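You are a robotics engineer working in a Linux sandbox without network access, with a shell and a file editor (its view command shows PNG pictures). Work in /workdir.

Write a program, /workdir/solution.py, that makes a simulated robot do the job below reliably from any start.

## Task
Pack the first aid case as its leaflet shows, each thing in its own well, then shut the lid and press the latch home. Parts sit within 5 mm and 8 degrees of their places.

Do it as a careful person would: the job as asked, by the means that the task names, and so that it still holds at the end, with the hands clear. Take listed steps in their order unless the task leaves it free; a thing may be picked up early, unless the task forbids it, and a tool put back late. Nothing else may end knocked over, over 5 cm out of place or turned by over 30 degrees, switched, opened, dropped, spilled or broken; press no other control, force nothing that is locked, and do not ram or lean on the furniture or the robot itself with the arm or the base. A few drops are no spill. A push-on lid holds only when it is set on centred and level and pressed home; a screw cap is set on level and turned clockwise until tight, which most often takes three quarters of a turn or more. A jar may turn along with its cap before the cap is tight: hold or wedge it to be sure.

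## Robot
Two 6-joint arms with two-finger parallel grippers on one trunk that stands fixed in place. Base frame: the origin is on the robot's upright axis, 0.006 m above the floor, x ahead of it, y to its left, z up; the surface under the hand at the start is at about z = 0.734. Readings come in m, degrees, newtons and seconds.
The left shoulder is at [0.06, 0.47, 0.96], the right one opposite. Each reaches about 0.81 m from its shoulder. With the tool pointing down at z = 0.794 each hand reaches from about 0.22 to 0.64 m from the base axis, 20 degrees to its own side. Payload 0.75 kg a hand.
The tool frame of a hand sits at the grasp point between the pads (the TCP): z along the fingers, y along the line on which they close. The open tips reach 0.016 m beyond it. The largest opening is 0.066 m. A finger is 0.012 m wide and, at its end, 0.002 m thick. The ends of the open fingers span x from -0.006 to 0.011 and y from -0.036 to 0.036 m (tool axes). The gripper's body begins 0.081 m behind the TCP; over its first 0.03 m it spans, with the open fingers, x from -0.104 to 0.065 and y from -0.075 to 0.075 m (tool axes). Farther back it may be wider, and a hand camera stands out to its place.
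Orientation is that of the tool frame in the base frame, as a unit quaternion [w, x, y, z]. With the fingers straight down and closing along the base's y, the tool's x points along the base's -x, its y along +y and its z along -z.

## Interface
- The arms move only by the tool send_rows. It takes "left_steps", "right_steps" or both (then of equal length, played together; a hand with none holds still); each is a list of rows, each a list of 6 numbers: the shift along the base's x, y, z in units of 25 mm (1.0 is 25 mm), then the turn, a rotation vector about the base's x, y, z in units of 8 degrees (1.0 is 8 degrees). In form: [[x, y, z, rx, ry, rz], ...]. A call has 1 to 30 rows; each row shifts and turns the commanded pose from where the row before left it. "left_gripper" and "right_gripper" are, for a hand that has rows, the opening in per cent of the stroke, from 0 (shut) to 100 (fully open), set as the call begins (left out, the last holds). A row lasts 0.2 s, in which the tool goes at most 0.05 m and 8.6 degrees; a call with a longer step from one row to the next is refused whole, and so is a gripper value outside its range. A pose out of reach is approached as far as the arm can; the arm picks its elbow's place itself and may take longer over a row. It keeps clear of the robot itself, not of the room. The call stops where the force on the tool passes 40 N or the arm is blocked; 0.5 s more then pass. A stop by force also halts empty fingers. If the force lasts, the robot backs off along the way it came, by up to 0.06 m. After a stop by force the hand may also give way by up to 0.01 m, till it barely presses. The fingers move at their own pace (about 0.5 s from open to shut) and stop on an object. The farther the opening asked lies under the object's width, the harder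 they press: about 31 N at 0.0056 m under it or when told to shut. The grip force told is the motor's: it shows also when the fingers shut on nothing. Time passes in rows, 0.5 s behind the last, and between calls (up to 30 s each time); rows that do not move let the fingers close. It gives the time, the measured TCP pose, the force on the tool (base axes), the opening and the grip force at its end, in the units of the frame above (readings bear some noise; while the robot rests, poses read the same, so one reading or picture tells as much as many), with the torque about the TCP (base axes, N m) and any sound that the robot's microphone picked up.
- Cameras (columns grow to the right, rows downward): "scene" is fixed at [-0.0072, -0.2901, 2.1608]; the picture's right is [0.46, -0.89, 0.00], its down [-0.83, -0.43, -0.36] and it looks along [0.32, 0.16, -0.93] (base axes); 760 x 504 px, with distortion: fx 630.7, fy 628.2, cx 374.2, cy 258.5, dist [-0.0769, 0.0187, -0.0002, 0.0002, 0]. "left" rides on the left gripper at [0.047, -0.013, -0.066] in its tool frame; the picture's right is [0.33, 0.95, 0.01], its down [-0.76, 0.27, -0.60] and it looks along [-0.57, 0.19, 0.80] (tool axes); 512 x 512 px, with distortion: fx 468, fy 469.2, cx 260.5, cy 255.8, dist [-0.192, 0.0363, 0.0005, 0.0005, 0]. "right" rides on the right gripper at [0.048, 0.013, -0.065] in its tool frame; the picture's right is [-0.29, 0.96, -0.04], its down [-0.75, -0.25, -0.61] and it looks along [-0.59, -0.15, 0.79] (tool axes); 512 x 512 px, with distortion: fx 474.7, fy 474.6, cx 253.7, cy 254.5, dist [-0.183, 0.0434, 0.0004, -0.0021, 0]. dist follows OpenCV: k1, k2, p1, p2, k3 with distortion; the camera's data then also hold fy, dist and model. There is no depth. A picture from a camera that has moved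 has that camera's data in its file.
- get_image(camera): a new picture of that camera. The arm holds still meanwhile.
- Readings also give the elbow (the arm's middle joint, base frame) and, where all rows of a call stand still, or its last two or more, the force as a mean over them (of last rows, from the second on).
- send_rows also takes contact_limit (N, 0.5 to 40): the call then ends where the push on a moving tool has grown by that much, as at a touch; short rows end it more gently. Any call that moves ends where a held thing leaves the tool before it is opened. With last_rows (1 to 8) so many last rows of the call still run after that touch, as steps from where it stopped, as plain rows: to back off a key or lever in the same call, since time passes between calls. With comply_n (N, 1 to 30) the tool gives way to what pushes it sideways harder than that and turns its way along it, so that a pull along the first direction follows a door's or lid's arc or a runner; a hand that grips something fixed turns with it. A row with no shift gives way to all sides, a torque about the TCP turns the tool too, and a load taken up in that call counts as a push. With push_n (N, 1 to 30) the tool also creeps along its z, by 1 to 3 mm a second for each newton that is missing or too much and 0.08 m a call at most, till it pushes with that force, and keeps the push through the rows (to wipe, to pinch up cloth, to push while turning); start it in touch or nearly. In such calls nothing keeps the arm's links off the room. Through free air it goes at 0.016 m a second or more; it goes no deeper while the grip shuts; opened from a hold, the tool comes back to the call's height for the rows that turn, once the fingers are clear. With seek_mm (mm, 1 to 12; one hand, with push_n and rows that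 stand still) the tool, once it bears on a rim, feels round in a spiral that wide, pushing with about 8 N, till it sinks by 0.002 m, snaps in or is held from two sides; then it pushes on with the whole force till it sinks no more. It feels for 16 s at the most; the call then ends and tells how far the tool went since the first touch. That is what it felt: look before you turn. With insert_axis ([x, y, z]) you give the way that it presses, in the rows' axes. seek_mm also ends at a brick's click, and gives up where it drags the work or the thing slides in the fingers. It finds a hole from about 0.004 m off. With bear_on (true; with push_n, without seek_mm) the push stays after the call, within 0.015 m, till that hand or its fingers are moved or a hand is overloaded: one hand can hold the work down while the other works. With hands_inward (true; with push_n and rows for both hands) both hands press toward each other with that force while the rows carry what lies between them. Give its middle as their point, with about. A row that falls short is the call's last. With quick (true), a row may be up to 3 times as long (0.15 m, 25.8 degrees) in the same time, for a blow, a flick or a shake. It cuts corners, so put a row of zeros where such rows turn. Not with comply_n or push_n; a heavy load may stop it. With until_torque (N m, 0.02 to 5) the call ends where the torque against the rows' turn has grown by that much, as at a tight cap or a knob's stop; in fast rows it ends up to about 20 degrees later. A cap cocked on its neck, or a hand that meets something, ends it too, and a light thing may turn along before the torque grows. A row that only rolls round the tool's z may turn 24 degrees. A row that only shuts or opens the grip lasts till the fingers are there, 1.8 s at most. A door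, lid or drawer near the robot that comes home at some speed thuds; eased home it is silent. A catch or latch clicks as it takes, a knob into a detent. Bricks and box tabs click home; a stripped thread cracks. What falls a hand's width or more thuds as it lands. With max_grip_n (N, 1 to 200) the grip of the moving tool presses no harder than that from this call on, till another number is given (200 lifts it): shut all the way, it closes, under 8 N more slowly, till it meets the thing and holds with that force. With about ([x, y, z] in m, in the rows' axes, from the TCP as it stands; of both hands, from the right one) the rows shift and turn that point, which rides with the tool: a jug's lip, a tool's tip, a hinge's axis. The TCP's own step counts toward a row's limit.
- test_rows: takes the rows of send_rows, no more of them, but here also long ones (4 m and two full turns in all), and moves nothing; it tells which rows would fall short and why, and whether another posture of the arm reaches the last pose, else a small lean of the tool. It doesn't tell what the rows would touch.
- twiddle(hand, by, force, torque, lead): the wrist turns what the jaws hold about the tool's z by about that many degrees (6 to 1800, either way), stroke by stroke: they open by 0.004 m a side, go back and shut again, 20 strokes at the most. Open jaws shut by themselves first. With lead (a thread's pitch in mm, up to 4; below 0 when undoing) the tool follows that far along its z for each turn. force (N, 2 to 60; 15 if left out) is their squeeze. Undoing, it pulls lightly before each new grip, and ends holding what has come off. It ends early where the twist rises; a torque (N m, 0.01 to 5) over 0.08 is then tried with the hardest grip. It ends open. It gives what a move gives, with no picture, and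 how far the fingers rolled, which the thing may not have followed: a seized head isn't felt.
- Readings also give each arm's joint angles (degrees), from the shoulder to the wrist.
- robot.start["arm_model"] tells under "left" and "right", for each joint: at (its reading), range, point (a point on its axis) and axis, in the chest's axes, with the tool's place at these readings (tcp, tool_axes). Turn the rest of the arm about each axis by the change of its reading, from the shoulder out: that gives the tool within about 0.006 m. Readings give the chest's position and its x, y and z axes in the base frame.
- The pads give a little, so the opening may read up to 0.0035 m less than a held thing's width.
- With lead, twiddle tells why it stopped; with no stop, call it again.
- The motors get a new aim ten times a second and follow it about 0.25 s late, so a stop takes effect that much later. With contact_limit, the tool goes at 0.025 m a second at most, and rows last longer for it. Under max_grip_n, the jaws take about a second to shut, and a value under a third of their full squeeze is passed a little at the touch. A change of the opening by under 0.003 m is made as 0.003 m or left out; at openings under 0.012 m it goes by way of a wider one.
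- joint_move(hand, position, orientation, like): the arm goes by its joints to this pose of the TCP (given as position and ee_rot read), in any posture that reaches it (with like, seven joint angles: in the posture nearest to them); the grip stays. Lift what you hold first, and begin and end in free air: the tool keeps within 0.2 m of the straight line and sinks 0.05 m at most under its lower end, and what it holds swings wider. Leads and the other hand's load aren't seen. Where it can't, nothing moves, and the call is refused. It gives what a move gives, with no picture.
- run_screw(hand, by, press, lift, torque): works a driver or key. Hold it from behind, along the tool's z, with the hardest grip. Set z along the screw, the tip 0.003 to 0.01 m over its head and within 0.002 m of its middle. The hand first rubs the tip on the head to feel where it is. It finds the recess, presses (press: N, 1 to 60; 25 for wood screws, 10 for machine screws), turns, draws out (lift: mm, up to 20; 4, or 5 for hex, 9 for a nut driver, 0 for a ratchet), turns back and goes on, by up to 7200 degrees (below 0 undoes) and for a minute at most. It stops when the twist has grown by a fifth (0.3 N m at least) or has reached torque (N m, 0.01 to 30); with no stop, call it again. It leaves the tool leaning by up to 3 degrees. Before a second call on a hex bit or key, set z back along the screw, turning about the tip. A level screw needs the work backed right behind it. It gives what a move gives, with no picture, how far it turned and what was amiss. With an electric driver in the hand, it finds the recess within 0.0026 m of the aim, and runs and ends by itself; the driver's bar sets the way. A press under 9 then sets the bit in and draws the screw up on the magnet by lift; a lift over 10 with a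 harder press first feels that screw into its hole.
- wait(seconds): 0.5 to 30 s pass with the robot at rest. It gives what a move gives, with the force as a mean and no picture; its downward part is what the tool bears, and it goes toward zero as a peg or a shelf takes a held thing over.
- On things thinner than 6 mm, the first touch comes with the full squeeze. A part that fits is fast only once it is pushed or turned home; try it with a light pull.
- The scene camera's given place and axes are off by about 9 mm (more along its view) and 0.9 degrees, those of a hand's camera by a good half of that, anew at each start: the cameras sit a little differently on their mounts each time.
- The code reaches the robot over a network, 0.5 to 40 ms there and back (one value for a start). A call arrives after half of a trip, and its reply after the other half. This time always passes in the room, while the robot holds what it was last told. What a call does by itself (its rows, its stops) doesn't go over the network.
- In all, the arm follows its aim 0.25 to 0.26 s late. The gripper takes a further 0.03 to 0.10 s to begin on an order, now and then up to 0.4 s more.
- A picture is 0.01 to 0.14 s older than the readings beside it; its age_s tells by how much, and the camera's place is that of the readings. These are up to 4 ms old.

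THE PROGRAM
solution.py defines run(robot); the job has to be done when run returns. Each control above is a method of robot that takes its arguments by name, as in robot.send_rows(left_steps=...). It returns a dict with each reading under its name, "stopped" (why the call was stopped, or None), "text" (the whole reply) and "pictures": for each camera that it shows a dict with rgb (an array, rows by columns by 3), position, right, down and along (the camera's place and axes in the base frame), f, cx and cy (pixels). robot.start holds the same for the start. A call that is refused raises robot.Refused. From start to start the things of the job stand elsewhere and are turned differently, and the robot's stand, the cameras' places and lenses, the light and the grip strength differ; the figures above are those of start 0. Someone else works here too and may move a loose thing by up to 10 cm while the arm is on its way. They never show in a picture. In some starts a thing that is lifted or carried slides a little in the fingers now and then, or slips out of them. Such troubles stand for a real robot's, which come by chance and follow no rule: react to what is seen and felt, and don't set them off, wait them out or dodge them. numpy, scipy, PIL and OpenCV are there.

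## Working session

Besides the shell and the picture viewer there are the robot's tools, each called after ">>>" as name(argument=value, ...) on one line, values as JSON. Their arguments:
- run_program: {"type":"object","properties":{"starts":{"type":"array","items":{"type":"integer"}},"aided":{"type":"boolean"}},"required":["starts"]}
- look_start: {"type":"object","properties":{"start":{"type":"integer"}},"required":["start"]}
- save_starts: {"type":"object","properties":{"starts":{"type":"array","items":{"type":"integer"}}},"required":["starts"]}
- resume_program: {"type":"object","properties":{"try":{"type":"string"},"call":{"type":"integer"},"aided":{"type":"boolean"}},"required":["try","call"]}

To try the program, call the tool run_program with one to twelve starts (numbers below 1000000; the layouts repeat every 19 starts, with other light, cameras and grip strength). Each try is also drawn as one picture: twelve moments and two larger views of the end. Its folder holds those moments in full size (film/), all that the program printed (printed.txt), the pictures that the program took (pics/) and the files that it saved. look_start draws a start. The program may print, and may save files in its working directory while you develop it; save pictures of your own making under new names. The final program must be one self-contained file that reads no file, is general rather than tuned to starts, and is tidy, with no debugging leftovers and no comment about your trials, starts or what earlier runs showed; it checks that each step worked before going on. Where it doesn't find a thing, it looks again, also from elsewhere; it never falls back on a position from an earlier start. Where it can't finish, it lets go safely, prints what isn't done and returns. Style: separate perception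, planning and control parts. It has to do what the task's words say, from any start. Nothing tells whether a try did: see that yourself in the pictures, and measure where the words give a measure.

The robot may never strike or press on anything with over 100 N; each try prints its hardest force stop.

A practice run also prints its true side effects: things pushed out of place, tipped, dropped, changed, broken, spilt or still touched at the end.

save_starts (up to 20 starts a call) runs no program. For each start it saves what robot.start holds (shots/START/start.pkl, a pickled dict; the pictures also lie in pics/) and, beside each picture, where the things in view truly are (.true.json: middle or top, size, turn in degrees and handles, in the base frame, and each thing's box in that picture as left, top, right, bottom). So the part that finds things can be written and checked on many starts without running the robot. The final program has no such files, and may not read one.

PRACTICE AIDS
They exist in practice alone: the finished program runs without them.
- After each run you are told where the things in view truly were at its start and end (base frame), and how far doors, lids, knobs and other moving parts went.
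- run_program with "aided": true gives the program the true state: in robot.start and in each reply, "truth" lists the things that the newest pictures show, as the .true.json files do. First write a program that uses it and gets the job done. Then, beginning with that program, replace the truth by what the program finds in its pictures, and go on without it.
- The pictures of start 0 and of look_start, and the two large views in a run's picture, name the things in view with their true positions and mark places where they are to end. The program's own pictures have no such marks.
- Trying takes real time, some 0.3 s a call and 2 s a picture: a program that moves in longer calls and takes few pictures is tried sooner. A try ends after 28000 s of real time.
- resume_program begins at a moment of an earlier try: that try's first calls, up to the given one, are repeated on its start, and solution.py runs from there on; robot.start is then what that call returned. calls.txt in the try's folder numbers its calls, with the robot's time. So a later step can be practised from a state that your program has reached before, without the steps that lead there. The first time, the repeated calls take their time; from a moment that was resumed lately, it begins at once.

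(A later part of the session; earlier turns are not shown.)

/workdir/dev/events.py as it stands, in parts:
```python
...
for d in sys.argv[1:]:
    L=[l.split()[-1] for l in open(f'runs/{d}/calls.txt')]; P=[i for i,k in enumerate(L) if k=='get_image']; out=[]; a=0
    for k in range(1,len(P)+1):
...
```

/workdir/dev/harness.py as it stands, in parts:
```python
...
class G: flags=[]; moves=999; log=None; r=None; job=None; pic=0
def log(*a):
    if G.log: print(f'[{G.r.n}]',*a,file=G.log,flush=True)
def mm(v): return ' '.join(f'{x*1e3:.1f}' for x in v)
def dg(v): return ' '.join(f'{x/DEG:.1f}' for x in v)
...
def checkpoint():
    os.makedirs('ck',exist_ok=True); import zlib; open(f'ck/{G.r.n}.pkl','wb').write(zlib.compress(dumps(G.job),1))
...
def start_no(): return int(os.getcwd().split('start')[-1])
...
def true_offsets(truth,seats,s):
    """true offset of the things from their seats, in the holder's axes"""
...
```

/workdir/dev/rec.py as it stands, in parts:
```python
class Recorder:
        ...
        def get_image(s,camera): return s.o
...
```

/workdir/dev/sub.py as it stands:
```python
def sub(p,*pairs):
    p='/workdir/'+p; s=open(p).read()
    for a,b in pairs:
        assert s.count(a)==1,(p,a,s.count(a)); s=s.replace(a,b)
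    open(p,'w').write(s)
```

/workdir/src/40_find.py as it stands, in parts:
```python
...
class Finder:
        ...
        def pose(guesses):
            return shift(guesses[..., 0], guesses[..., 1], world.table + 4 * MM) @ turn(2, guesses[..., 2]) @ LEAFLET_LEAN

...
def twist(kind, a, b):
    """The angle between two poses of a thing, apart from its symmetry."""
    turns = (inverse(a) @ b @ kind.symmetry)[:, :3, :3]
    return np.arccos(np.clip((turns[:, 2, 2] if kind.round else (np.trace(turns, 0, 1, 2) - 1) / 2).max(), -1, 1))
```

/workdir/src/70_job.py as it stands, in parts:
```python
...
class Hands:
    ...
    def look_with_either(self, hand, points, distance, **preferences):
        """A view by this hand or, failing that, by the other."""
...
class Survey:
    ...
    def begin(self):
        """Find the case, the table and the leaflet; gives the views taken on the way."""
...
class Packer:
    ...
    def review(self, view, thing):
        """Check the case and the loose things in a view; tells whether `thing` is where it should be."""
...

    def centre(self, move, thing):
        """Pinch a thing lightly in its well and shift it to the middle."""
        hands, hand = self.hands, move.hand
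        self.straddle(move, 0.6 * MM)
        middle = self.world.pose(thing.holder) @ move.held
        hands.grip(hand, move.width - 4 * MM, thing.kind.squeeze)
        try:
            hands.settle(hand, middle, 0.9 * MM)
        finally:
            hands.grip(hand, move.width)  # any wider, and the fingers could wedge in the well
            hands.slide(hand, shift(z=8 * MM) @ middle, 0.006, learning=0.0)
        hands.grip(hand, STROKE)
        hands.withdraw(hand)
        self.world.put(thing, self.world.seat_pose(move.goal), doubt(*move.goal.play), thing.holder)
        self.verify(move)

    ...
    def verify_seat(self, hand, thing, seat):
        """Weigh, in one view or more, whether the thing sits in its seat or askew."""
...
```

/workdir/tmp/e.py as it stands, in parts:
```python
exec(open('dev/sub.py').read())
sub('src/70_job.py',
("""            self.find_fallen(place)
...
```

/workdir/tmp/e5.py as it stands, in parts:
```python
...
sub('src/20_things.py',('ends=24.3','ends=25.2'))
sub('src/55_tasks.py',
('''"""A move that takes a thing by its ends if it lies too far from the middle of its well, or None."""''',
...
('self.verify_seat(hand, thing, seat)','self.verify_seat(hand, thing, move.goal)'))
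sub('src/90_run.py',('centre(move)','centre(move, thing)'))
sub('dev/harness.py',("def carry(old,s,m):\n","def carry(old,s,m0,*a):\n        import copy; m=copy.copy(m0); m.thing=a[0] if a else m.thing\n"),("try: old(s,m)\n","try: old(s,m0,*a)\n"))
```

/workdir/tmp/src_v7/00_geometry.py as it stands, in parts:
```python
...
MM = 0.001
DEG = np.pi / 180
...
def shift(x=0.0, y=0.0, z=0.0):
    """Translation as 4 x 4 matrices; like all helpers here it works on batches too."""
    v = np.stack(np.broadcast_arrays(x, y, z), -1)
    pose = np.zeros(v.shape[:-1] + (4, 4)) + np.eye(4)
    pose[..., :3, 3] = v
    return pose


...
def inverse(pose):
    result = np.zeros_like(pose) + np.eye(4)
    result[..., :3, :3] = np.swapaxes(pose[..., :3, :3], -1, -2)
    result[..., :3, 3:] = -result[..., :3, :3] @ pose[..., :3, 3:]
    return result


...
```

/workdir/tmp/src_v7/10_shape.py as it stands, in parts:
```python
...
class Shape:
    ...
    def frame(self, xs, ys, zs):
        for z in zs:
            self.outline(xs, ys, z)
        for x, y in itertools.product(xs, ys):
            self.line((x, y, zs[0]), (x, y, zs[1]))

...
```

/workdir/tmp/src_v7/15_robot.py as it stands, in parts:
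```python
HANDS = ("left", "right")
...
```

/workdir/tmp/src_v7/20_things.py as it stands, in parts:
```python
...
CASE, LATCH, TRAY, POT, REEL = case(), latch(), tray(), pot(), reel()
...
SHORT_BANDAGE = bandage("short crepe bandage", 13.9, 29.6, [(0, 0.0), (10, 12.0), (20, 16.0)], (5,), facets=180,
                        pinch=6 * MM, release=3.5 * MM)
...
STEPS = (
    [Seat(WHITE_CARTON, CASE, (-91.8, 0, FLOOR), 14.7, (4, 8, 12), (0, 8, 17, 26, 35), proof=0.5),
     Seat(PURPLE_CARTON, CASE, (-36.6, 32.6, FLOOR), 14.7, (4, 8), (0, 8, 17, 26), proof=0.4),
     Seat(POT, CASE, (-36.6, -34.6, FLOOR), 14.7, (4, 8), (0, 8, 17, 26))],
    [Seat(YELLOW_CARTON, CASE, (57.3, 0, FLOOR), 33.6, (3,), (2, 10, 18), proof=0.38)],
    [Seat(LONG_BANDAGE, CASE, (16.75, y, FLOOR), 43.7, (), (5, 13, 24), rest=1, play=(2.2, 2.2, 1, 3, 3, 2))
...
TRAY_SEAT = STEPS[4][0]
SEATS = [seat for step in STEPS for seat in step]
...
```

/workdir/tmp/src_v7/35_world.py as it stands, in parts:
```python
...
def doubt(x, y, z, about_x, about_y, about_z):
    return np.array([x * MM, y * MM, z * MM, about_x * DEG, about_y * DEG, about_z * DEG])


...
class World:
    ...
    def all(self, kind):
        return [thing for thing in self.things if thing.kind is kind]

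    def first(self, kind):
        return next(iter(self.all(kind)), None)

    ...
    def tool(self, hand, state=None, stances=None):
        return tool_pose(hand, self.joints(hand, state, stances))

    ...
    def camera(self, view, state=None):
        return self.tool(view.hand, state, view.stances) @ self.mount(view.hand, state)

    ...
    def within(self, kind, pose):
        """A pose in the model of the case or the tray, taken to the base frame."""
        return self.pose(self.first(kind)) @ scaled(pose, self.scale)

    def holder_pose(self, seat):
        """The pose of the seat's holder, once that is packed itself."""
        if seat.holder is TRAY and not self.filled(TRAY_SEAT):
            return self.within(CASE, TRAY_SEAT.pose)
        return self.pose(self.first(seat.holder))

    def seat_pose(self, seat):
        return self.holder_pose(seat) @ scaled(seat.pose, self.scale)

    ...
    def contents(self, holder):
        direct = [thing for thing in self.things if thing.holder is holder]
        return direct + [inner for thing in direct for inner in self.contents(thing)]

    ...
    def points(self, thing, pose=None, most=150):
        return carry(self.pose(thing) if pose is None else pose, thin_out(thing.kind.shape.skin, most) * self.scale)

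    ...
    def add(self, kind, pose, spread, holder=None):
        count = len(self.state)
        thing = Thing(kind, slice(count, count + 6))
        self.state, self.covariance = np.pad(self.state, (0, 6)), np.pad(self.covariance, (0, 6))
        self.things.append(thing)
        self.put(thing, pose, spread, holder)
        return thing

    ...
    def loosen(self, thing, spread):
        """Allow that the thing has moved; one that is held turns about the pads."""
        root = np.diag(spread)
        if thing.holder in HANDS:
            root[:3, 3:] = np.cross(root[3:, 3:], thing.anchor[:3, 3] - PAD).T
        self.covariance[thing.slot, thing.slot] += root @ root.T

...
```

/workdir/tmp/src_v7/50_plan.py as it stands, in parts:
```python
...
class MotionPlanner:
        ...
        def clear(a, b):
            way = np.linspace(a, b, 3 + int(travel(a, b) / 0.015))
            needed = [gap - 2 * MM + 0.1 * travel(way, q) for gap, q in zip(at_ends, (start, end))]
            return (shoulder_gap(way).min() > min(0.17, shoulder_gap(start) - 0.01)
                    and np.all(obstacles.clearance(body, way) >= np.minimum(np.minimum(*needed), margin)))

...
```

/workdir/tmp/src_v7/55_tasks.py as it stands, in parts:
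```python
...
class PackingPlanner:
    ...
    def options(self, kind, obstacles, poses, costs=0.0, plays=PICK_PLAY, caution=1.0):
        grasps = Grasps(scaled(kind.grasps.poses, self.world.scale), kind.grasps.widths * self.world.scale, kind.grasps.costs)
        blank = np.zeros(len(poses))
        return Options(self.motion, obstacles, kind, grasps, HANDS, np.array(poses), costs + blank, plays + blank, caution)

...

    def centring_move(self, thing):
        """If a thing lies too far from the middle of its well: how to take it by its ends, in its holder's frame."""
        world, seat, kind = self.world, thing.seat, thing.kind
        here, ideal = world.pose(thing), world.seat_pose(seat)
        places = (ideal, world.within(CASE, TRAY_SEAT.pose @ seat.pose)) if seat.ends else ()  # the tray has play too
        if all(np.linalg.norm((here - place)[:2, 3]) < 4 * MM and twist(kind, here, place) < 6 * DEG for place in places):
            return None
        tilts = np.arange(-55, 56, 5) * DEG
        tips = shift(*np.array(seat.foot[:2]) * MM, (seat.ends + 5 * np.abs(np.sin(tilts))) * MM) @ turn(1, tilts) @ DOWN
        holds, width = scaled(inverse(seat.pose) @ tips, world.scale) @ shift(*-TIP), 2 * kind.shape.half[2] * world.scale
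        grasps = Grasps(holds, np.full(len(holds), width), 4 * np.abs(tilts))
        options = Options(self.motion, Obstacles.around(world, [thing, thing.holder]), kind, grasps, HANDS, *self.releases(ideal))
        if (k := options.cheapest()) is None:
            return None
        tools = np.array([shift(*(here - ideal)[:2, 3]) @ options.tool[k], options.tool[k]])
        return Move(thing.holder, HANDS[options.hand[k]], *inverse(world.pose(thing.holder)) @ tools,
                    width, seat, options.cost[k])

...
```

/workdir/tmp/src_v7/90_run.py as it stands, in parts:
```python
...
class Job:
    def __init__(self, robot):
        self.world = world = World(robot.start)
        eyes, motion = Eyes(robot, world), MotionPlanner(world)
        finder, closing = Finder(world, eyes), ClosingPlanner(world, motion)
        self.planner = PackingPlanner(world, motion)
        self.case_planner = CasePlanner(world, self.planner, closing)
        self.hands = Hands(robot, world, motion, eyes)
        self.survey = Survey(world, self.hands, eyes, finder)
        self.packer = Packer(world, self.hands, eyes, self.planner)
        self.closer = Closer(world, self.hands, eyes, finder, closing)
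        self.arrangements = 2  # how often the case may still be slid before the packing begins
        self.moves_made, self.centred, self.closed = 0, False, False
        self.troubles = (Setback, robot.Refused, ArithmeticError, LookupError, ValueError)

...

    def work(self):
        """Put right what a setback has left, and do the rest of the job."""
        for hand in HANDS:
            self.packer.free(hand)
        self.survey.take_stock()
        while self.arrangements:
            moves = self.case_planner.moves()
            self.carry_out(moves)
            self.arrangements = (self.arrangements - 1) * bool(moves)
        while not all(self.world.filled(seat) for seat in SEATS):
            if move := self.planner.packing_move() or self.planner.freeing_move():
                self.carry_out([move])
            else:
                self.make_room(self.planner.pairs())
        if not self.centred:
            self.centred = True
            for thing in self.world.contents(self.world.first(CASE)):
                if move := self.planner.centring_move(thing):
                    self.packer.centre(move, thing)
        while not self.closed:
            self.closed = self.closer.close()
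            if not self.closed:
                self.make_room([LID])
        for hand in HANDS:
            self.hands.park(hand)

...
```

```bash
cd /workdir && sed -n '/    def confirm/,/    def in_sight/p' src/40_find.py | head -90; sed -n '/    def put/,/    def observe/p' src/35_world.py | head -50
```

```text
    def confirm(self, view, thing):
        """Whether the view shows the thing where it is believed to be; None if it can't tell."""
        match = self.examine(view, thing)
        if match is None:
            return None
        mark = match.score * np.clip(match.colour / 0.6, 0.58, 1)
        if mark > (0.2 if thing.holder in HANDS or thing.kind.soft else 0.28) and match.surprise < 7:
            self.world.absorb(view, thing, match)
            return True
        return False if match.share > 0.3 else None

    def confirm_case(self, view):
        """Like `confirm`, for the case; once its lid is shut, the bold edges of its latch count too."""
        world, case = self.world, self.world.first(CASE)
        seen = self.confirm(view, case)
        if world.lid < 4 * DEG:
            latch = world.add(LATCH, world.covers()[1][1], doubt(0.7, 0.7, 0.7, 3, 0.2, 0.2), case)
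            seen = self.confirm(view, latch) or seen
            world.things.remove(latch)
        return seen

    def has_moved(self, view, thing, spread):
        """Whether the thing fits the view clearly better if it is allowed to have moved by so much."""
        stayed = self.examine(view, thing)
        with self.world.supposing():
            self.world.loosen(thing, spread)
            moved = self.examine(view, thing)
        return bool(stayed and moved) and moved.score > max(1.12 * stayed.score, 0.25)

    def certain(self, view, thing):
        """Like `confirm`, but for a thing that may not be there at all."""
        match = self.examine(view, thing)
        if match is None or match.share < 0.6 or match.score < thing.kind.proof or match.score * match.colour < 0.22:
            return False
        self.world.absorb(view, thing, match)
        return True

    def suppose(self, views, thing, pose, spread):
        """How well the views show a thing near a pose in its holder, and where they put it there."""
        world = self.world
        with world.supposing():
            world.put(thing, world.frame(thing.holder) @ pose, spread, thing.holder)
            marks = []
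            for view in views + views[:-1]:
                world.forget_drift(view.hand)
                if isinstance(thing.holder, Thing):
                    self.confirm(view, thing.holder)
                match = self.examine(view, thing)
                marks.append(match.score * min(match.colour / thing.kind.vivid, 1) ** 2 if match else 0)
                if match:
                    world.absorb(view, thing, match)
            return np.mean(marks[-len(views):]), inverse(world.frame(thing.holder)) @ world.pose(thing)

    def best_fit(self, views, thing, pose, spread):
        """The best of many suppositions, scattered ever closer around a pose in the holder."""
        best = self.suppose(views, thing, pose, spread)
        for size in np.repeat([2.0, 1.0], [22, 8]):
            middle = pose if size > 1 else best[1]
            guess = shift(*middle[:3, 3]) @ to_pose(size * spread * self.random.normal(size=6)) @ scaled(middle, 0)
            best = max(best, self.suppose(views, thing, guess, spread), key=lambda fit: fit[0])
        return best

    def in_sight(self, view, points):
    def put(self, thing, pose, spread, holder=None):
        """Believe afresh that the thing is at this pose; `spread` is along the holder's axes."""
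        frame, stretch = self._holder_frame(holder, self.state, None)
        thing.holder, thing.anchor = holder, inverse(frame) @ pose
        thing.anchor[:3, 3] /= stretch
        self._fade(thing.slot, 0.0, np.zeros(6))
        self.loosen(thing, spread)

    def loosen(self, thing, spread):
        """Allow that the thing has moved; one that is held turns about the pads."""
        root = np.diag(spread)
        if thing.holder in HANDS:
            root[:3, 3:] = np.cross(root[3:, 3:], thing.anchor[:3, 3] - PAD).T
        self.covariance[thing.slot, thing.slot] += root @ root.T

    def _fade(self, slot, kept, spread):
        self.state[slot] *= kept
        self.covariance[slot] *= kept
        self.covariance[:, slot] *= kept
        self.covariance[slot, slot] += np.diag((1 - kept ** 2) * spread ** 2)

    def move(self, hand, q, opening):
        """Take in new readings of an arm."""
        before = self.stances[hand]
        change = q - before.q
        self.stances = {**self.stances, hand: Stance(q, np.clip(before.sense + change / (0.2 * DEG), -1, 1), opening)}
        self.forget_drift(hand, np.exp(-np.linalg.norm(change) / (25 * DEG)))

    def forget_drift(self, hand, kept=0.0):
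        self._fade(DRIFT[hand], kept, ARM_DOUBT[12:18])

    def seen_from(self, view, thing, state=None):
        """The thing's pose in the camera, in the units of its model."""
        state = self.state if state is None else state
        return scaled(inverse(self.camera(view, state)) @ self.pose(thing, state, view.stances), 1 / state[..., SCALE])

    def _linearise(self, view, thing, about, state):
        nudged = state + 1e-5 * np.eye(len(state) + 1)[:, 1:]
        steps = to_step(inverse(about) @ self.seen_from(view, thing, nudged))
        return steps[0], (steps[1:] - steps[0]).T / 1e-5

    def match(self, view, thing):
        """Fit the thing's model to the picture, within what is believed of its pose."""
        believed = self.seen_from(view, thing)
        slope = self._linearise(view, thing, believed, self.state)[1]
        spread = np.linalg.cholesky(slope @ self.covariance @ slope.T + model_doubt(thing, believed))
        camera = self.camera(view)
        return fit_pose(view.picture, self.looks(thing.kind), believed, spread,
                        self.solids(camera, [thing], view.stances), camera[2, :3])
```

```bash
cd /workdir; diff -rq src tmp/src_v7; cat dev/harness.py | cut -c1-220; cat dev/lib.py | cut -c1-200; sed -n '131,147p' src/60_control.py; sed -n '1,12p' src/35_world.py
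```

```text
import io,traceback
from collections import Counter
class Pk(pickle.Pickler):
    def persistent_id(s,o):
        if isinstance(o,Kind): return ('k',o.name)
        if isinstance(o,Seat): return ('s',SEATS.index(o))
        if isinstance(o,type) and globals().get(o.__name__) is o: return ('c',o.__name__)
        if isinstance(o,Recorder): return ('r',0)
        if isinstance(o,type) and o.__name__=='Refused': return ('c','Setback')
class Up(pickle.Unpickler):
    def persistent_load(s,p): return {'k':{**KINDS,'latch':LATCH},'s':SEATS,'c':globals(),'r':[getattr(s,'robot',None)]}[p[0]][p[1]]
def dumps(o): f=io.BytesIO(); Pk(f).dump(o); return f.getvalue()
def loads(b,robot=None): u=Up(io.BytesIO(b)); u.robot=robot; return u.load()
def snap(w):
    L=w.lenses; w.lenses=None; b=dumps(w); w.lenses=L; return b
class G: flags=[]; moves=999; log=None; r=None; job=None; pic=0
def log(*a):
    if G.log: print(f'[{G.r.n}]',*a,file=G.log,flush=True)
def mm(v): return ' '.join(f'{x*1e3:.1f}' for x in v)
def dg(v): return ' '.join(f'{x/DEG:.1f}' for x in v)
def st6(T): s=to_step(T); return f'({mm(s[:3])} | {dg(s[3:])})'
def short(k): return {'small':k.name[6:10],'first':'case','lift ':'tray','plast':'reel','red b':'pot'}.get(k.name[:5],k.name[:5].strip())
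def hook(cls,name):
    def deco(f):
        old=getattr(cls,name); setattr(cls,name,lambda s,*a,**k:f(old,s,*a,**k))
    return deco
def install():
    @hook(Eyes,'take')
    def _(old,s,hand):
        v=old(s,hand); G.r.note('view',dict(n=G.r.n,world=snap(s.world),gain=v.picture.gain.copy(),tag=sys._getframe(2).f_code.co_name)); log('PIC',hand[0],*[f.name for f in traceback.extract_stack()[:-2] if ('70_' in f.
    @hook(Eyes,'examine')
    def _(old,s,v,t,*a):
        m=old(s,v,t,*a)
        if m and sys._getframe(2).f_code.co_name not in('_try','suppose','mark') and sys._getframe(3).f_code.co_name!='suppose' and (t.holder or t.kind is CASE or m.score<.3 or m.surprise>4 or t is getattr(G,'thing',0)):
        return m
    @hook(Eyes,'suppose')
    def _(old,s,V,t,p,sp):
        r=old(s,V,t,p,sp); sys._getframe(2).f_code.co_name=='best_fit' or log(f'   suppose {len(V)} {r[0]:.2f}',mm((r[1]-p)[:3,3]),dg([twist(t.kind,r[1],p)])); return r
    @hook(Eyes,'best_fit')
    def _(old,s,V,t,p,sp):
        r=old(s,V,t,p,sp); log(f'   best_fit {len(V)} {r[0]:.2f}',mm((r[1]-p)[:3,3]),dg([twist(t.kind,r[1],p)])); return r
    @hook(Arm,'follow')
    def _(old,s,legs,*a,**k):
        q0=s.world.stances[s.hand].q; T0=s.world.tool(s.hand)
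        try: old(s,legs,*a,**k)
        finally:
            T=tool_pose(s.hand,legs[-1][-1]); W=s.world.tool(s.hand); who=sys._getframe(3).f_code.co_name
            if sys._getframe(2).f_code.co_name=='bear': who='bear'+'CLICK'*('click' in s.reply['text'])
            if who not in('look_at','park'): log(' move',s.hand[0],who,'by',mm(T[:3,3]-T0[:3,3]),'miss',mm(W[:3,3]-T[:3,3]),'|',dg(to_step(W@inverse(T))[3:]),'F',np.round(s.reply[s.hand+'_force']),'w',s.reply[s.hand+'_wi
            G.r.note('follow',dict(h=s.hand,who=who,q0=q0,goal=legs[-1][-1],got=s.world.joints(s.hand),lead=s.lead))
    @hook(Arm,'grip')
    def _(old,s,o,*a,**k):
        r=old(s,o,*a,**k); log(f' grip {s.hand[0]} {o*1e3:.1f} -> {r*1e3:.1f}',s.reply[s.hand+'_gripper_force'],s.reply.get('sound') or ''); return r
    @hook(Packer,'inspect_load')
    def _(old,s,h,*a):
        t=s.world.load(h); b=s.world.in_hand(t); r=old(s,h,*a); log(' load shift',st6(shift(*-PAD)@s.world.in_hand(t)@inverse(b)@shift(*PAD))); return r
    @hook(Packer,'witness')
    def _(old,s,h,seat,*a):
        w=s.world; t=w.load(h); f=lambda:inverse(w.holder_pose(seat))@w.pose(t); b=f(); r=old(s,h,seat,*a); log(' witness shift',mm(f()[:3,3]-b[:3,3]),'|',dg(to_step(f()@inverse(b))[3:])); return r
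    @hook(Packer,'let_go')
    def _(old,s,m,seat):
        w=s.world
        if seat: H=inverse(w.holder_pose(seat)); log(' release at',mm((H@w.pose(m.thing)-H@w.seat_pose(seat))[:3,3]),dg([twist(m.thing.kind,w.pose(m.thing),w.seat_pose(seat))]),'tilt',dg([np.arccos(-w.tool(m.hand)[2,2])]
        return old(s,m,seat)
    def carry(old,s,m0,*a):
        import copy; m=copy.copy(m0); m.thing=a[0] if a else m.thing
        G.moves-=1
        if G.moves<0: raise StopIteration
        w=s.world; checkpoint(); G.thing=m.thing; txt=f'{short(m.thing.kind)} {m.hand[0]} {"seat" if isinstance(m.goal,Seat) else "spot"} c{m.cost:.0f}'; log('MOVE',txt,'grip',st6(m.grip),'cpu',round(time.process_time())
        try: old(s,m0,*a)
        finally:
            if isinstance(m.goal,Seat) and m.thing in w.things: H=inverse(w.holder_pose(m.goal)); txt+=' ['+mm((H@w.pose(m.thing)-H@w.seat_pose(m.goal))[:3,3])+' / '+dg([twist(m.thing.kind,w.pose(m.thing),w.seat_pose(m.g
            if isinstance(m.goal,Seat) and G.r.truth: t=true_offsets(G.r.truth,[m.goal],start_no())[0]; txt+=' TRUE '+t; G.flags+=[t]*('!' in t)
            log('DONE',txt,repr(sys.exc_info()[1] or ''))
    hook(Packer,'carry_out')(carry); hook(Packer,'centre')(carry)
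def checkpoint():
    os.makedirs('ck',exist_ok=True); import zlib; open(f'ck/{G.r.n}.pkl','wb').write(zlib.compress(dumps(G.job),1))
def load_job(d,n,robot=None):
    import zlib; return loads(zlib.decompress(open(f'/workdir/runs/{d}/ck/{n}.pkl','rb').read()),robot)
def begin(robot,resume=None):
    G.r=Recorder(robot); G.log=open('log.txt','w'); install()
    if resume: G.job=load_job(*resume,G.r); G.r.n=resume[1]; refresh(G.job)
    else: G.job=Job(G.r)
    return G.job
Eyes.random=np.random.default_rng(0); World.ghosts=[]; World.squeezed=set()
def views_of(d,want=None):
    """(call number, world before the view was used, view, reply)"""
    for n,kw,o in records(d):
        if n=='get_image': last=o; h=kw['camera']
        elif n=='note' and kw=='view' and (want is None or o['n'] in want):
            w=loads(o['world']); p=Picture(last['pictures'][h]); p.hide_fingers(w.mount(h),w.stances[h].opening); p.gain=o['gain']; v=View(h,p,w.stances,classify(p)); v.tag=o['tag']; yield o['n'],w,v,last
            if want is not None and o['n']>=max(want): return
def survey_report(w,s):
    """errors of found things against the truth, after removing the best rigid plane motion"""
    T=[(KINDS[t['name']],item_pose(t,s)) for t in truths(s) if t['name'] in KINDS]; P=[]
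    for t in w.things:
        c=[p for k,p in T if k is t.kind]
        if c: P.append((t,w.pose(t),min(c,key=lambda p:np.linalg.norm((p-w.pose(t))[:2,3]))))
    if not P: return 'nothing'
    d=np.array([(a-b)[:3,3] for t,a,b in P]); m=np.median(d,0)
    out=f'n {len(w.things)} scale {w.scale-SC[s%19]:+.3f} med {mm(m)} '
    for (t,a,b),e in zip(P,d-m):
        if np.linalg.norm(e)>.005 or twist(t.kind,a,b)>3*DEG: out+=f'{short(t.kind)} {np.linalg.norm(e)*1e3:.0f}/{twist(t.kind,a,b)/DEG:.0f} '
    return out+' missing '+','.join(short(k) for k in w.missing())
def start_no(): return int(os.getcwd().split('start')[-1])
def refresh(job):
    """give an old checkpoint the parts that the code has gained since"""
    w=job.world; w.ghosts=getattr(w,'ghosts',[])
    if not hasattr(job,'closer'):
        C=ClosingPlanner(w,job.hands.motion); job.survey.finder=Finder(w,job.survey.eyes); job.case_planner=CasePlanner(w,job.planner,C)
        job.closer=Closer(w,job.hands,job.survey.eyes,job.survey.finder,C); job.arranged=any(t.seat for t in w.things); job.closed=False
    if not hasattr(job.packer,'widths'):
        job.packer.widths=dict.fromkeys(HANDS,.03)
        for h,a in job.hands.arms.items():
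            q=job.world.stances[h].q; old=tool_pose(h,q-np.array([0,.18,.04,.6,.3,0])*DEG*weight_torques(h,q)+np.array([.16,1.08,.3,.14,.18,.17])*DEG*a.lead); new=a._command(q,a.lead); a.command=a.command@inverse(old)@ne
    job.arrangements=getattr(job,'arrangements',2*(not getattr(job,'arranged',0)))
    for a in job.hands.arms.values(): a.gripped=getattr(a,'gripped',None); a.arms=job.hands.arms
    job.closer.pushers=getattr(job.closer,'pushers',[])
    for a in job.hands.arms.values(): a.clicks=getattr(a,'clicks',0)
    job.moves_made=getattr(job,'moves_made',0); job.centred=getattr(job,'centred',False)
def cached_case_moves(job,key):
    f=f'/workdir/tmp/casemoves_{key}.pkl'; w=job.world
    if not os.path.exists(f): ms=job.case_planner.moves(); open(f,'wb').write(dumps([(w.things.index(m.thing),m) for m in ms]))
    ms=loads(open(f,'rb').read())
    for i,m in ms: m.thing=w.things[i]
    return [m for i,m in ms]

def dev_run(robot,resume=None,patience=8,moves=999):
    if isinstance(resume,list): resume=[r for r in resume if r[0].endswith('start%d'%start_no())][0]
    job=begin(robot,resume); out=[]; G.moves=moves
    try:
        while patience>0:
            try: job.work(); out.append('DONE'); break
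            except Setback as e:
                patience-=e.gravity; where=[f.name for f in traceback.extract_tb(e.__traceback__) if 'src' in f.filename][2:]
                log('SETBACK',e,where); checkpoint(); out.append(f'{G.r.n}:{str(e)[:50]}@{where[-2:]}')
    except Exception as e: out.append(repr(e)[:100]); log(traceback.format_exc())
    checkpoint(); log('END'); print(' | '.join(out+G.flags),G.r.n,round(time.process_time()))

def true_offsets(truth,seats,s):
    """true offset of the things from their seats, in the holder's axes"""
    out=[]; sc=SC[s%19]
    for seat in seats:
        hs=[t for t in truth if t['name']==seat.holder.name]; ts=[t for t in truth if t['name']==seat.kind.name]
        if not hs or not ts: out.append(short(seat.kind)+'?'); continue
        h=hs[0]; H=shift(h['centre'][0],h['centre'][1],h['foot_top_z'][0])@turn(2,h['yaw']*DEG)
        if seat.holder is CASE: H=H@shift(0,-3*MM*sc,2.5*MM*sc)
        mid=(scaled(seat.pose,sc)@np.r_[seat.kind.shape.middle*sc,1])[:3]
        t=min(ts,key=lambda t:np.linalg.norm(carry(inverse(H),np.array([t['centre']]))[0]-mid)); e=carry(inverse(H),np.array([t['centre']]))[0]-mid
        if 'corners' in t:
            c=np.array(t['corners']); a=unit(max([c[1]-c[0]+c[2]-c[3],c[2]-c[1]+c[3]-c[0]],key=np.linalg.norm)); ang=np.arccos(min(1,abs(a@(H@seat.pose)[:3,2])))/DEG*(seat.kind is SHORT_BANDAGE)
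        else:
            ang=t.get('tilt',0); ang=min(ang,180-ang)
            if not seat.kind.round: ang=np.hypot(ang,(t['yaw']-h['yaw']+90)%180-90)
        out.append(f'{short(seat.kind)} {e[0]*1e3:.1f},{e[1]*1e3:.1f},{e[2]*1e3:.1f}/{ang:.1f}'+'!'*bool(np.linalg.norm(e)>4.5*MM or ang>6.5))
    return out
import sys,os,pickle,time,json,glob,functools
os.environ['OMP_NUM_THREADS']=os.environ['OPENBLAS_NUM_THREADS']='1'
for _f in sorted(glob.glob('/workdir/src/*.py')): exec(compile(open(_f).read(),_f,'exec'))
np.set_printoptions(suppress=True,linewidth=200,precision=3)
SC=[1.0339,1.0125,0.9924,0.969,0.973,0.9887,0.9441,0.9869,0.939,0.9576,1.0191,0.9761,0.9829,0.9842,0.9451,0.9663,0.9483,0.971,0.9623]
exec(open('/workdir/dev/data.py').read())
exec(open('/workdir/dev/rec.py').read())
exec(compile(open('/workdir/dev/harness.py').read(),'harness','exec'))
    def grip(self, opening, squeeze=None):
        options = {f"{self.hand}_gripper": float(np.clip(100 * opening / STROKE, 0, 100))}
        if squeeze:
            options["max_grip_n"] = squeeze
        self.gripped = STROKE if squeeze else None
        self._send([self.command], **options)
        self.gripped = self.world.stances[self.hand].opening if squeeze else None
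        return self.world.stances[self.hand].opening

    def holds(self):
        return self.gripped is not None and self.world.stances[self.hand].opening > max(self.gripped - 10 * MM, MM)

    def presses(self):
        return self.reply[f"{self.hand}_gripper_force"] > 0.7



@dataclass(eq=False)
class Thing:
    kind: Kind
    slot: slice  # its six numbers in the world's state
    holder: object = None  # None on the table, else a hand or another thing
    anchor: np.ndarray = None  # pose in the holder, before the state's correction
    seat: Seat = None  # set once it is packed
    astray: bool = False  # it has to be looked for
    tried: tuple = ()  # tool poses from which it could not be taken up
    misfits: int = 0  # how often it came to sit in the hand so that it could not be placed
```

```bash
cd /workdir && python3 - <<'E'
exec(open('dev/sub.py').read())
sub('src/55_tasks.py',('''    def centring_move(self, thing):
        """If a thing lies too far from the middle of its well: how to take it by its ends, in its holder's frame."""
        world, seat, kind = self.world, thing.seat, thing.kind
        here, ideal = world.pose(thing), world.seat_pose(seat)
        places = (ideal, world.within(CASE, TRAY_SEAT.pose @ seat.pose)) if seat.ends else ()  # the tray has play too
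        if all(np.linalg.norm((here - place)[:2, 3]) < 4 * MM and twist(kind, here, place) < 6 * DEG for place in places):
            return None
''','''    def places(self, seat):
        """A seat in the tray, reckoned from the tray and from the case; they differ by the tray's own play."""
        return self.world.seat_pose(seat), self.world.within(CASE, TRAY_SEAT.pose @ seat.pose)

    def centred(self, thing, leeway):
        here = self.world.pose(thing)
        return all(np.linalg.norm((here - place)[:2, 3]) < leeway * MM and twist(thing.kind, here, place) < (leeway + 3) * DEG
                   for place in self.places(thing.seat))

    def centring_move(self, thing):
        """How to take a thing by its ends and shift it to the middle of its well, in its holder's frame; or None."""
        world, seat, kind = self.world, thing.seat, thing.kind
        here, (ideal, in_case) = world.pose(thing), self.places(seat)
'''),('''        tools = np.array([shift(*(here - ideal)[:2, 3]) @ options.tool[k], options.tool[k]])
''','''        tools = np.array([shift(*(pose - ideal)[:2, 3]) @ options.tool[k] for pose in (here, (ideal + in_case) / 2)])
'''))
sub('src/70_job.py',('''    def centre(self, move, thing):
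''','''    def gauge(self, thing):
        """See from two sides where exactly a thing in the tray has come to lie."""
        world, places, seen = self.world, [], []
        hand = HANDS[int(world.pose(thing)[1, 3] < 0)]
        for part in (thing.holder, thing):
            world.loosen(part, doubt(*part.seat.play) * [1, 1, 0, 0, 0, 1])
        for _ in range(2):
            if view := self.hands.look_with_either(hand, world.points(thing), 0.2, slant=(0, 35), unlike=places):
                places.append(world.camera(view)[:3, 3])
                seen.append(self.review(view, thing))
        if seen and not any(seen):
            self.verify_seat(hand, thing, thing.seat)

    def centre(self, move, thing):
'''))
sub('src/90_run.py',('''        self.moves_made, self.centred, self.closed = 0, False, False
''','''        self.leeways = [3.0, 3.7, 4.3, 5.0]  # how many mm off its place a loosely fitting thing may lie, check by check
        self.moves_made, self.closed = 0, False
'''),('''        if not self.centred:
            self.centred = True
            for thing in self.world.contents(self.world.first(CASE)):
                if move := self.planner.centring_move(thing):
                    self.packer.centre(move, thing)
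''','''        self.centre(next(thing for thing in self.world.things if thing.seat and thing.seat.ends))
'''),('''    def work(self):
''','''    def centre(self, thing):
        while self.leeways:
            leeway = self.leeways.pop(0)
            self.packer.gauge(thing)
            if self.planner.centred(thing, leeway):
                self.leeways.clear()
            elif not self.leeways:
                print(f"Not done: centring the {thing.kind.name} in its well.")
            elif move := self.planner.centring_move(thing):
                self.packer.centre(move, thing)

    def work(self):
'''))
E
cat > dev/t_gauge.py <<'E'
# from a moment at which all is packed: rebuild the world, then gauge and centre the short bandage against the truth
def rebuild(robot):
    job=begin(robot); w=job.world
    job.survey.begin(); w.unknown=0.0
    for seat in SEATS:
        t=w.add(seat.kind,w.seat_pose(seat),doubt(*seat.play),w.first(seat.holder)); t.seat=seat
    job.arrangements=0
    return job
def report(job,tag):
    w=job.world; t=w.first(SHORT_BANDAGE); seat=STEPS[5][0]; H=inverse(w.holder_pose(seat)); C=inverse(w.holder_pose(TRAY_SEAT))
    print(G.r.n,tag,'est',mm((H@w.pose(t)-H@w.seat_pose(seat))[:3,3]),'/',dg([twist(t.kind,w.pose(t),w.seat_pose(seat))]),'tray',mm((C@w.pose(w.first(TRAY))-C@w.seat_pose(TRAY_SEAT))[:3,3]),
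          'TRUE',*(true_offsets(G.r.truth,[seat,TRAY_SEAT],start_no()) if G.r.truth else []))
def gauge_test(robot,rounds=3):
    job=rebuild(robot); w=job.world; t=w.first(SHORT_BANDAGE)
    job.packer.verify_seat('right',t,t.seat); report(job,'seat'); checkpoint()
    for k in range(rounds+1):
        job.packer.gauge(t); report(job,'gauge')
        if k<rounds:
            m=job.planner.centring_move(t)
            if not m: print('no move'); break
            job.packer.centre(m,t)
def askew_test(robot):
    job=rebuild(robot); w=job.world; t=w.first(SHORT_BANDAGE); w.squeezed={SHORT_BANDAGE}
    try: job.packer.verify_seat('right',t,t.seat)
    except Setback as e: print(e)
    report(job,'seat'); checkpoint(); job.closed=True
    for k in range(3):
        try: job.work(); break
        except Setback as e: print(G.r.n,e); log('SETBACK',e); checkpoint()
    report(job,'end')
E
cat > solution.py <<'E'
exec(open('/workdir/dev/lib.py').read()); exec(open('/workdir/dev/t_gauge.py').read())
def run(robot): (askew_test if start_no()==13310 else gauge_test)(robot)
E
sed -n '693p' runs/096_start13305/calls.txt; sed -n '609p' runs/096_start13318/calls.txt; grep -n "def lost" -A6 src/60_control.py
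```

```text
693 1787.1 s send_rows
609 1551.7 s send_rows
19:def lost(thing):
20-    thing.astray = True
21-    return Setback(f"the {thing.kind.name} is not where it should be")
22-
23-
24-class Arm:
25-    """Moves one arm along joint paths, leading it by what its weight and friction will take."""
```

>>> resume_program(try="096_start13310", call=696, aided=true)

```text
start 13310: the program crashed; ended at 1810 s after 0 calls; force stops 0; side effects: none; picture: runs/097_start13310/film.png
truly, at the start (base frame, m): first aid case middle [0.57, -0.007, 0.794], turned -4.0 degrees; white dressing carton middle [0.317, -0.414, 0.763], turned -154.0 degrees; purple lozenge carton middle [0.36, -0.043, 0.77], turned -106.0 degrees; yellow plaster carton middle [0.579, -0.379, 0.784], turned -174.0 degrees; small saline bottle middle [0.685, 0.293, 0.805], turned -113.0 degrees; small antiseptic bottle middle [0.641, 0.187, 0.805], turned -125.0 degrees; red balm pot middle [0.489, 0.398, 0.768], turned 105.0 degrees; long crepe bandage middle [0.475, 0.244, 0.759]; long crepe bandage middle [0.323, 0.316, 0.759]; long crepe bandage middle [0.634, 0.36, 0.759]; lift out tray middle [0.386, -0.228, 0.759], turned -77.0 degrees; short crepe bandage middle [0.342, 0.056, 0.758]; plaster tape reel middle [0.486, -0.353, 0.759], turned 70.0 degrees; plaster tape reel middle [0.416, -0.434, 0.759], turned 152.0 degrees; green latch middle [0.581, 0.151, 1.018], turned to 70.0 degrees (shut 0.0, open 80.0); case lid middle [0.58, 0.136, 0.917], turned to 110.0 degrees (shut 0.0, open 110.0)
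truly, at the end (base frame, m): first aid case middle [0.415, 0.011, 0.794], turned -17.0 degrees; white dressing carton middle [0.326, 0.037, 0.769], turned 163.0 degrees; purple lozenge carton middle [0.39, 0.051, 0.776], turned -17.0 degrees; yellow plaster carton middle [0.47, -0.008, 0.79], turned 163.0 degrees; small saline bottle middle [0.527, 0.016, 0.81], turned -121.0 degrees; small antiseptic bottle middle [0.502, -0.062, 0.81], turned -110.0 degrees; long crepe bandage middle [0.415, -0.047, 0.8]; long crepe bandage middle [0.447, 0.054, 0.8]; long crepe bandage middle [0.431, 0.004, 0.8]; lift out tray middle [0.349, 0.03, 0.825], turned -17.0 degrees; short crepe bandage middle [0.386, 0.027, 0.835]; plaster tape reel middle [0.318, 0.0, 0.828], turned -101.0 degrees; plaster tape reel middle [0.341, 0.073, 0.828], turned 7.0 degrees; green latch middle [0.462, 0.163, 1.018], turned to 70.0 degrees (shut 0.0, open 80.0); case lid middle [0.458, 0.149, 0.917], turned to 110.0 degrees (shut 0.0, open 110.0); green case handle middle [0.461, 0.154, 0.888], turned to 0.2 degrees (shut 0.0, open 90.0)
truly, parts that move: green latch turns from 0 (shut) to 80 (open) degrees: 70 at the start, 70 to 70 on the way, 70 at the end; case lid turns from 0 (shut) to 110 (open) degrees: 110 at the start, 110 to 110 on the way, 110 at the end; green case handle turns from 0 (shut) to 90 (open) degrees: 0 at the start, 0 to 0.2 on the way, 0.2 at the end
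Traceback (most recent call last):
  File "solution.py", line 2, in run
    def run(robot): (askew_test if start_no()==13310 else gauge_test)(robot)
                    ~~~~~~~~~~~~~~~~~~~~~~~~~~~~~~~~~~~~~~~~~~~~~~~~~^^^^^^^
  File "<string>", line 23, in askew_test
  File "<string>", line 3, in rebuild
  File "harness", line 83, in begin
  File "/workdir/src/90_run.py", line 6, in __init__
    self.world = world = World(robot.start)
                         ~~~~~^^^^^^^^^^^^^
  File "/workdir/src/35_world.py", line 68, in __init__
    self.mounts = {hand: inverse(read_tool(start, hand)) @ read_camera(start["pictures"][hand]) for hand in HANDS}
                                                                       ~~~~~~~~~~~~~~~~~^^^^^^
KeyError: 'right'
```

>>> resume_program(try="096_start13318", call=609, aided=true)

```text
start 13318: the program crashed; ended at 1552 s after 0 calls; force stops 0; side effects: fa lid is still touched; picture: runs/098_start13318/film.png
truly, at the start (base frame, m): first aid case middle [0.466, -0.052, 0.778], turned -89.0 degrees; white dressing carton middle [0.612, -0.419, 0.749], turned -4.0 degrees; purple lozenge carton middle [0.556, 0.37, 0.756], turned 92.0 degrees; yellow plaster carton middle [0.571, 0.299, 0.769], turned -43.0 degrees; small saline bottle middle [0.603, 0.1, 0.789], turned 48.0 degrees; small antiseptic bottle middle [0.606, 0.17, 0.789], turned 26.0 degrees; red balm pot middle [0.395, -0.308, 0.754], turned -22.0 degrees; long crepe bandage middle [0.479, 0.178, 0.746]; long crepe bandage middle [0.294, 0.239, 0.746]; long crepe bandage middle [0.353, 0.166, 0.746]; lift out tray middle [0.474, -0.49, 0.745], turned 120.0 degrees; short crepe bandage middle [0.601, -0.231, 0.744]; plaster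 tape reel middle [0.28, 0.311, 0.745], turned 113.0 degrees; plaster tape reel middle [0.604, -0.167, 0.745], turned 110.0 degrees; green latch middle [0.616, -0.049, 0.99], turned to 70.0 degrees (shut 0.0, open 80.0); case lid middle [0.602, -0.049, 0.895], turned to 110.0 degrees (shut 0.0, open 110.0)
truly, at the end (base frame, m): first aid case middle [0.412, -0.057, 0.778], turned -88.0 degrees; purple lozenge carton middle [0.44, -0.021, 0.761], turned 90.0 degrees; yellow plaster carton middle [0.412, -0.111, 0.774], turned -89.0 degrees; small saline bottle middle [0.451, -0.155, 0.794], turned 64.0 degrees; small antiseptic bottle middle [0.375, -0.156, 0.794], turned 8.0 degrees; long crepe bandage middle [0.459, -0.071, 0.784]; long crepe bandage middle [0.362, -0.074, 0.784]; long crepe bandage middle [0.41, -0.072, 0.784]; lift out tray middle [0.408, 0.011, 0.808], turned -88.0 degrees; short crepe bandage middle [0.411, -0.024, 0.809]; plaster tape reel middle [0.444, 0.031, 0.811], turned -17.0 degrees; plaster tape reel middle [0.372, 0.028, 0.811], turned 24.0 degrees; green case handle middle [0.433, -0.057, 0.87], turned to -0.0 degrees (shut 0.0, open 90.0); case lid middle [0.409, -0.057, 0.855], turned to -0.0 degrees (shut 0.0, open 110.0); green latch middle [0.315, -0.059, 0.836], turned to 69.8 degrees (shut 0.0, open 80.0)
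truly, parts that move: green latch turns from 0 (shut) to 80 (open) degrees: 70 at the start, 69.8 to 70 on the way, 69.8 at the end; case lid turns from 0 (shut) to 110 (open) degrees: 110 at the start, -0 to 110 on the way, -0 at the end; green case handle turns from 0 (shut) to 90 (open) degrees: 0 at the start, 0 to 0.1 on the way, -0 at the end
Traceback (most recent call last):
  File "solution.py", line 2, in run
    def run(robot): (askew_test if start_no()==13310 else gauge_test)(robot)
                    ~~~~~~~~~~~~~~~~~~~~~~~~~~~~~~~~~~~~~~~~~~~~~~~~~^^^^^^^
  File "<string>", line 14, in gauge_test
  File "<string>", line 3, in rebuild
  File "harness", line 83, in begin
  File "/workdir/src/90_run.py", line 6, in __init__
    self.world = world = World(robot.start)
                         ~~~~~^^^^^^^^^^^^^
  File "/workdir/src/35_world.py", line 68, in __init__
    self.mounts = {hand: inverse(read_tool(start, hand)) @ read_camera(start["pictures"][hand]) for hand in HANDS}
                                                                       ~~~~~~~~~~~~~~~~~^^^^^^
KeyError: 'left'
```

```bash
cd /workdir && python3 - <<'E'
exec(open('dev/sub.py').read())
sub('dev/t_gauge.py',('''def rebuild(robot):
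''','''def rebuild(robot):
    P={}
    for h in HANDS: r=robot.get_image(camera=h); P.update(r['pictures'])
    robot.start.update(r); robot.start['pictures']=P
'''))
for d,k in (('096_start13310',189),('096_start13318',155),('096_start13305',178)):
    P=[int(l.split()[0]) for l in open(f'runs/{d}/calls.txt') if l.split()[-1]=='get_image']; print(d,P[k-2],len(P))
E
sed -n '64,84p' src/35_world.py; grep -n "start\b" src/*.py | grep "robot.start\|start\[" ; cat dev/rec.py | head -20 | cut -c1-200
```

```text
096_start13310 644 235
096_start13318 557 163
096_start13305 638 183
class World:
    """A Kalman filter over the errors of arms and cameras, the table and the poses of all things."""

    def __init__(self, start):
        self.mounts = {hand: inverse(read_tool(start, hand)) @ read_camera(start["pictures"][hand]) for hand in HANDS}
        self.stances = {hand: Stance(read_joints(start, hand), np.zeros(6), start[f"{hand}_width"]) for hand in HANDS}
        self.lenses = {hand: Picture(start["pictures"][hand]) for hand in HANDS}
        for hand, lens in self.lenses.items():
            border = cv2.erode(lens.valid.astype(np.uint8), np.ones((41, 41)), borderValue=0)
            lens.valid = (border > 0) & ~lens.fingers(self.mounts[hand], STROKE, 20)
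        self.state = np.r_[np.zeros(48), 0.738, 0.98]
        self.covariance = np.diag(np.r_[ARM_DOUBT, ARM_DOUBT, 0.012, 0.04] ** 2)
        self.things = []
        self.lid, self.latch = 110 * DEG, 70 * DEG
        self.desk = shift(0.57, 0.02) @ turn(2, 4 * DEG)  # the middle of the table, at first with its walls as near as may be
        self.leaflet = None  # shape and pose
        self.ghosts = []  # shapes and poses of what may still be where it was
        self.squeezed = set()  # the kinds of things that the jaws have dented
        self.unknown = 0.3  # how tall the things on the table may be that are not found yet

    @property
src/35_world.py:68:        self.mounts = {hand: inverse(read_tool(start, hand)) @ read_camera(start["pictures"][hand]) for hand in HANDS}
src/35_world.py:69:        self.stances = {hand: Stance(read_joints(start, hand), np.zeros(6), start[f"{hand}_width"]) for hand in HANDS}
src/35_world.py:70:        self.lenses = {hand: Picture(start["pictures"][hand]) for hand in HANDS}
src/40_find.py:13:    red, blue = (tints[..., k, None] - start[k] for k in (0, 1))
src/40_find.py:17:    spread = start[2] + part * run[2]
src/60_control.py:29:        self.reply = robot.start
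src/90_run.py:6:        self.world = world = World(robot.start)
class Recorder:
    """wraps the robot and logs every call (pictures as png bytes)"""
    def __init__(s,r):
        s.r=r; s.start=r.start; s.Refused=r.Refused; s.f=open('rec.pkl','wb'); s.n=0; s.truth=None; pickle.dump(('start',{},s.pack(r.start)),s.f)
    def pack(s,o):
        o=dict(o); o['pictures']={c:{**p,'rgb':cv2.imencode('.png',p['rgb'],[cv2.IMWRITE_PNG_COMPRESSION,1])[1]} for c,p in (o.get('pictures') or {}).items()}; return o
    def note(s,name,data): pickle.dump(('note',name,data),s.f); s.f.flush()
    def __getattr__(s,name):
        def call(**kw):
            o=getattr(s.r,name)(**kw); s.n+=1; s.truth=o.get('truth') if name=='get_image' else s.truth; pickle.dump((name,kw,s.pack(o)),s.f); s.f.flush(); return o
        return call
def records(d):
    f=open(f'/workdir/runs/{d}/rec.pkl','rb')
    while True:
        try: n,kw,o=pickle.load(f)
        except EOFError: return
        if n!='note':
            for p in o['pictures'].values(): p['rgb']=cv2.imdecode(p['rgb'],1)
        yield n,kw,o
def replay(d):
```

>>> resume_program(try="096_start13310", call=696, aided=true)

```text
start 13310: the program crashed; ended at 1965 s after 53 calls; force stops 0; side effects: none; picture: runs/099_start13310/film.png
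truly, at the start (base frame, m): first aid case middle [0.57, -0.007, 0.794], turned -4.0 degrees; white dressing carton middle [0.317, -0.414, 0.763], turned -154.0 degrees; purple lozenge carton middle [0.36, -0.043, 0.77], turned -106.0 degrees; yellow plaster carton middle [0.579, -0.379, 0.784], turned -174.0 degrees; small saline bottle middle [0.685, 0.293, 0.805], turned -113.0 degrees; small antiseptic bottle middle [0.641, 0.187, 0.805], turned -125.0 degrees; red balm pot middle [0.489, 0.398, 0.768], turned 105.0 degrees; long crepe bandage middle [0.475, 0.244, 0.759]; long crepe bandage middle [0.323, 0.316, 0.759]; long crepe bandage middle [0.634, 0.36, 0.759]; lift out tray middle [0.386, -0.228, 0.759], turned -77.0 degrees; short crepe bandage middle [0.342, 0.056, 0.758]; plaster tape reel middle [0.486, -0.353, 0.759], turned 70.0 degrees; plaster tape reel middle [0.416, -0.434, 0.759], turned 152.0 degrees; green latch middle [0.581, 0.151, 1.018], turned to 70.0 degrees (shut 0.0, open 80.0); case lid middle [0.58, 0.136, 0.917], turned to 110.0 degrees (shut 0.0, open 110.0)
truly, at the end (base frame, m): first aid case middle [0.415, 0.011, 0.794], turned -17.0 degrees; yellow plaster carton middle [0.47, -0.008, 0.79], turned 163.0 degrees; small saline bottle middle [0.527, 0.016, 0.81], turned -121.0 degrees; small antiseptic bottle middle [0.502, -0.062, 0.81], turned -110.0 degrees; long crepe bandage middle [0.415, -0.047, 0.8]; long crepe bandage middle [0.447, 0.054, 0.8]; long crepe bandage middle [0.431, 0.004, 0.8]; lift out tray middle [0.349, 0.03, 0.825], turned -17.0 degrees; short crepe bandage middle [0.386, 0.027, 0.835]; plaster tape reel middle [0.318, 0.0, 0.828], turned -101.0 degrees; plaster tape reel middle [0.341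, 0.073, 0.828], turned 7.0 degrees; case lid middle [0.458, 0.149, 0.917], turned to 110.0 degrees (shut 0.0, open 110.0); green case handle middle [0.461, 0.154, 0.888], turned to 0.2 degrees (shut 0.0, open 90.0); green latch middle [0.462, 0.163, 1.018], turned to 70.0 degrees (shut 0.0, open 80.0)
truly, parts that move: green latch turns from 0 (shut) to 80 (open) degrees: 70 at the start, 70 to 70 on the way, 70 at the end; case lid turns from 0 (shut) to 110 (open) degrees: 110 at the start, 110 to 110 on the way, 110 at the end; green case handle turns from 0 (shut) to 90 (open) degrees: 0.2 at the start, 0.2 to 0.2 on the way, 0.2 at the end
Traceback (most recent call last):
  File "solution.py", line 2, in run
    def run(robot): (askew_test if start_no()==13310 else gauge_test)(robot)
                    ~~~~~~~~~~~~~~~~~~~~~~~~~~~~~~~~~~~~~~~~~~~~~~~~~^^^^^^^
  File "<string>", line 27, in askew_test
  File "/workdir/src/70_job.py", line 526, in verify_seat
    seated, _ = self.eyes.suppose(views, thing, ideal, doubt(*seat.play))
                ~~~~~~~~~~~~~~~~~^^^^^^^^^^^^^^^^^^^^^^^^^^^^^^^^^^^^^^^^
  File "harness", line 25, in <lambda>
  File "harness", line 38, in _
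  File "/workdir/src/40_find.py", line 214, in suppose
    match = self.examine(view, thing)
  File "harness", line 25, in <lambda>
  File "harness", line 33, in _
  File "/workdir/src/40_find.py", line 157, in examine
    if self.likeness(view, thing, self.world.seen_from(view, thing))[0] < 0.06:
       ~~~~~~~~~~~~~^^^^^^^^^^^^^^^^^^^^^^^^^^^^^^^^^^^^^^^^^^^^^^^^
  File "/workdir/src/40_find.py", line 128, in likeness
    points = carry(pose, shape.middle + grid * shape.half)
                         ^^^^^^^^^^^^
AttributeError: 'NoneType' object has no attribute 'middle'
```

```bash
cd /workdir && grep -n "dented\|squeezed\|looks(\|roll_profile\|\.pinch" src/*.py; for v in tmp/solution_v*.py; do echo $v $(grep -c "dented" $v) $(grep -n "dented=" $v | cut -c1-150); done
```

```text
src/20_things.py:62:    dented: Shape = None  # how it looks once the jaws have shut on it beyond that pinch
src/20_things.py:118:def roll_profile(waist, radius, half):
src/20_things.py:125:    return cylinder(name, roll_profile(radius, radius, half), [(radius, (-half, half))],
src/35_world.py:81:        self.squeezed = set()  # the kinds of things that the jaws have dented
src/35_world.py:98:    def looks(self, kind):
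src/35_world.py:99:        return kind.dented if kind in self.squeezed else kind.shape
src/35_world.py:268:        return fit_pose(view.picture, self.looks(thing.kind), believed, spread,
src/35_world.py:287:    A carton with its rounded edges or a squeezed roll seems nearer or farther than it is,
src/40_find.py:126:        shape, picture = self.world.looks(thing.kind), view.picture
src/70_job.py:321:        width = self.hands.grip(move.hand, move.width - kind.pinch, squeeze)
src/70_job.py:394:        if not seen and thing.kind.dented:  # pinched too lightly for the jaws to tell whether it is still there
src/70_job.py:397:                world.squeezed.add(thing.kind)
tmp/solution_v1.py 3 542: dented=Shape(2.0).lathe(roll_profile(9.8, 13.9, 29.6)).post(0, 0, 13.9, (-29.6, 29.6)).finish())
tmp/solution_v2.py 4
tmp/solution_v3.py 4
tmp/solution_v4.py 4
tmp/solution_v5.py 4
tmp/solution_v6.py 4
tmp/solution_v7.py 4
```

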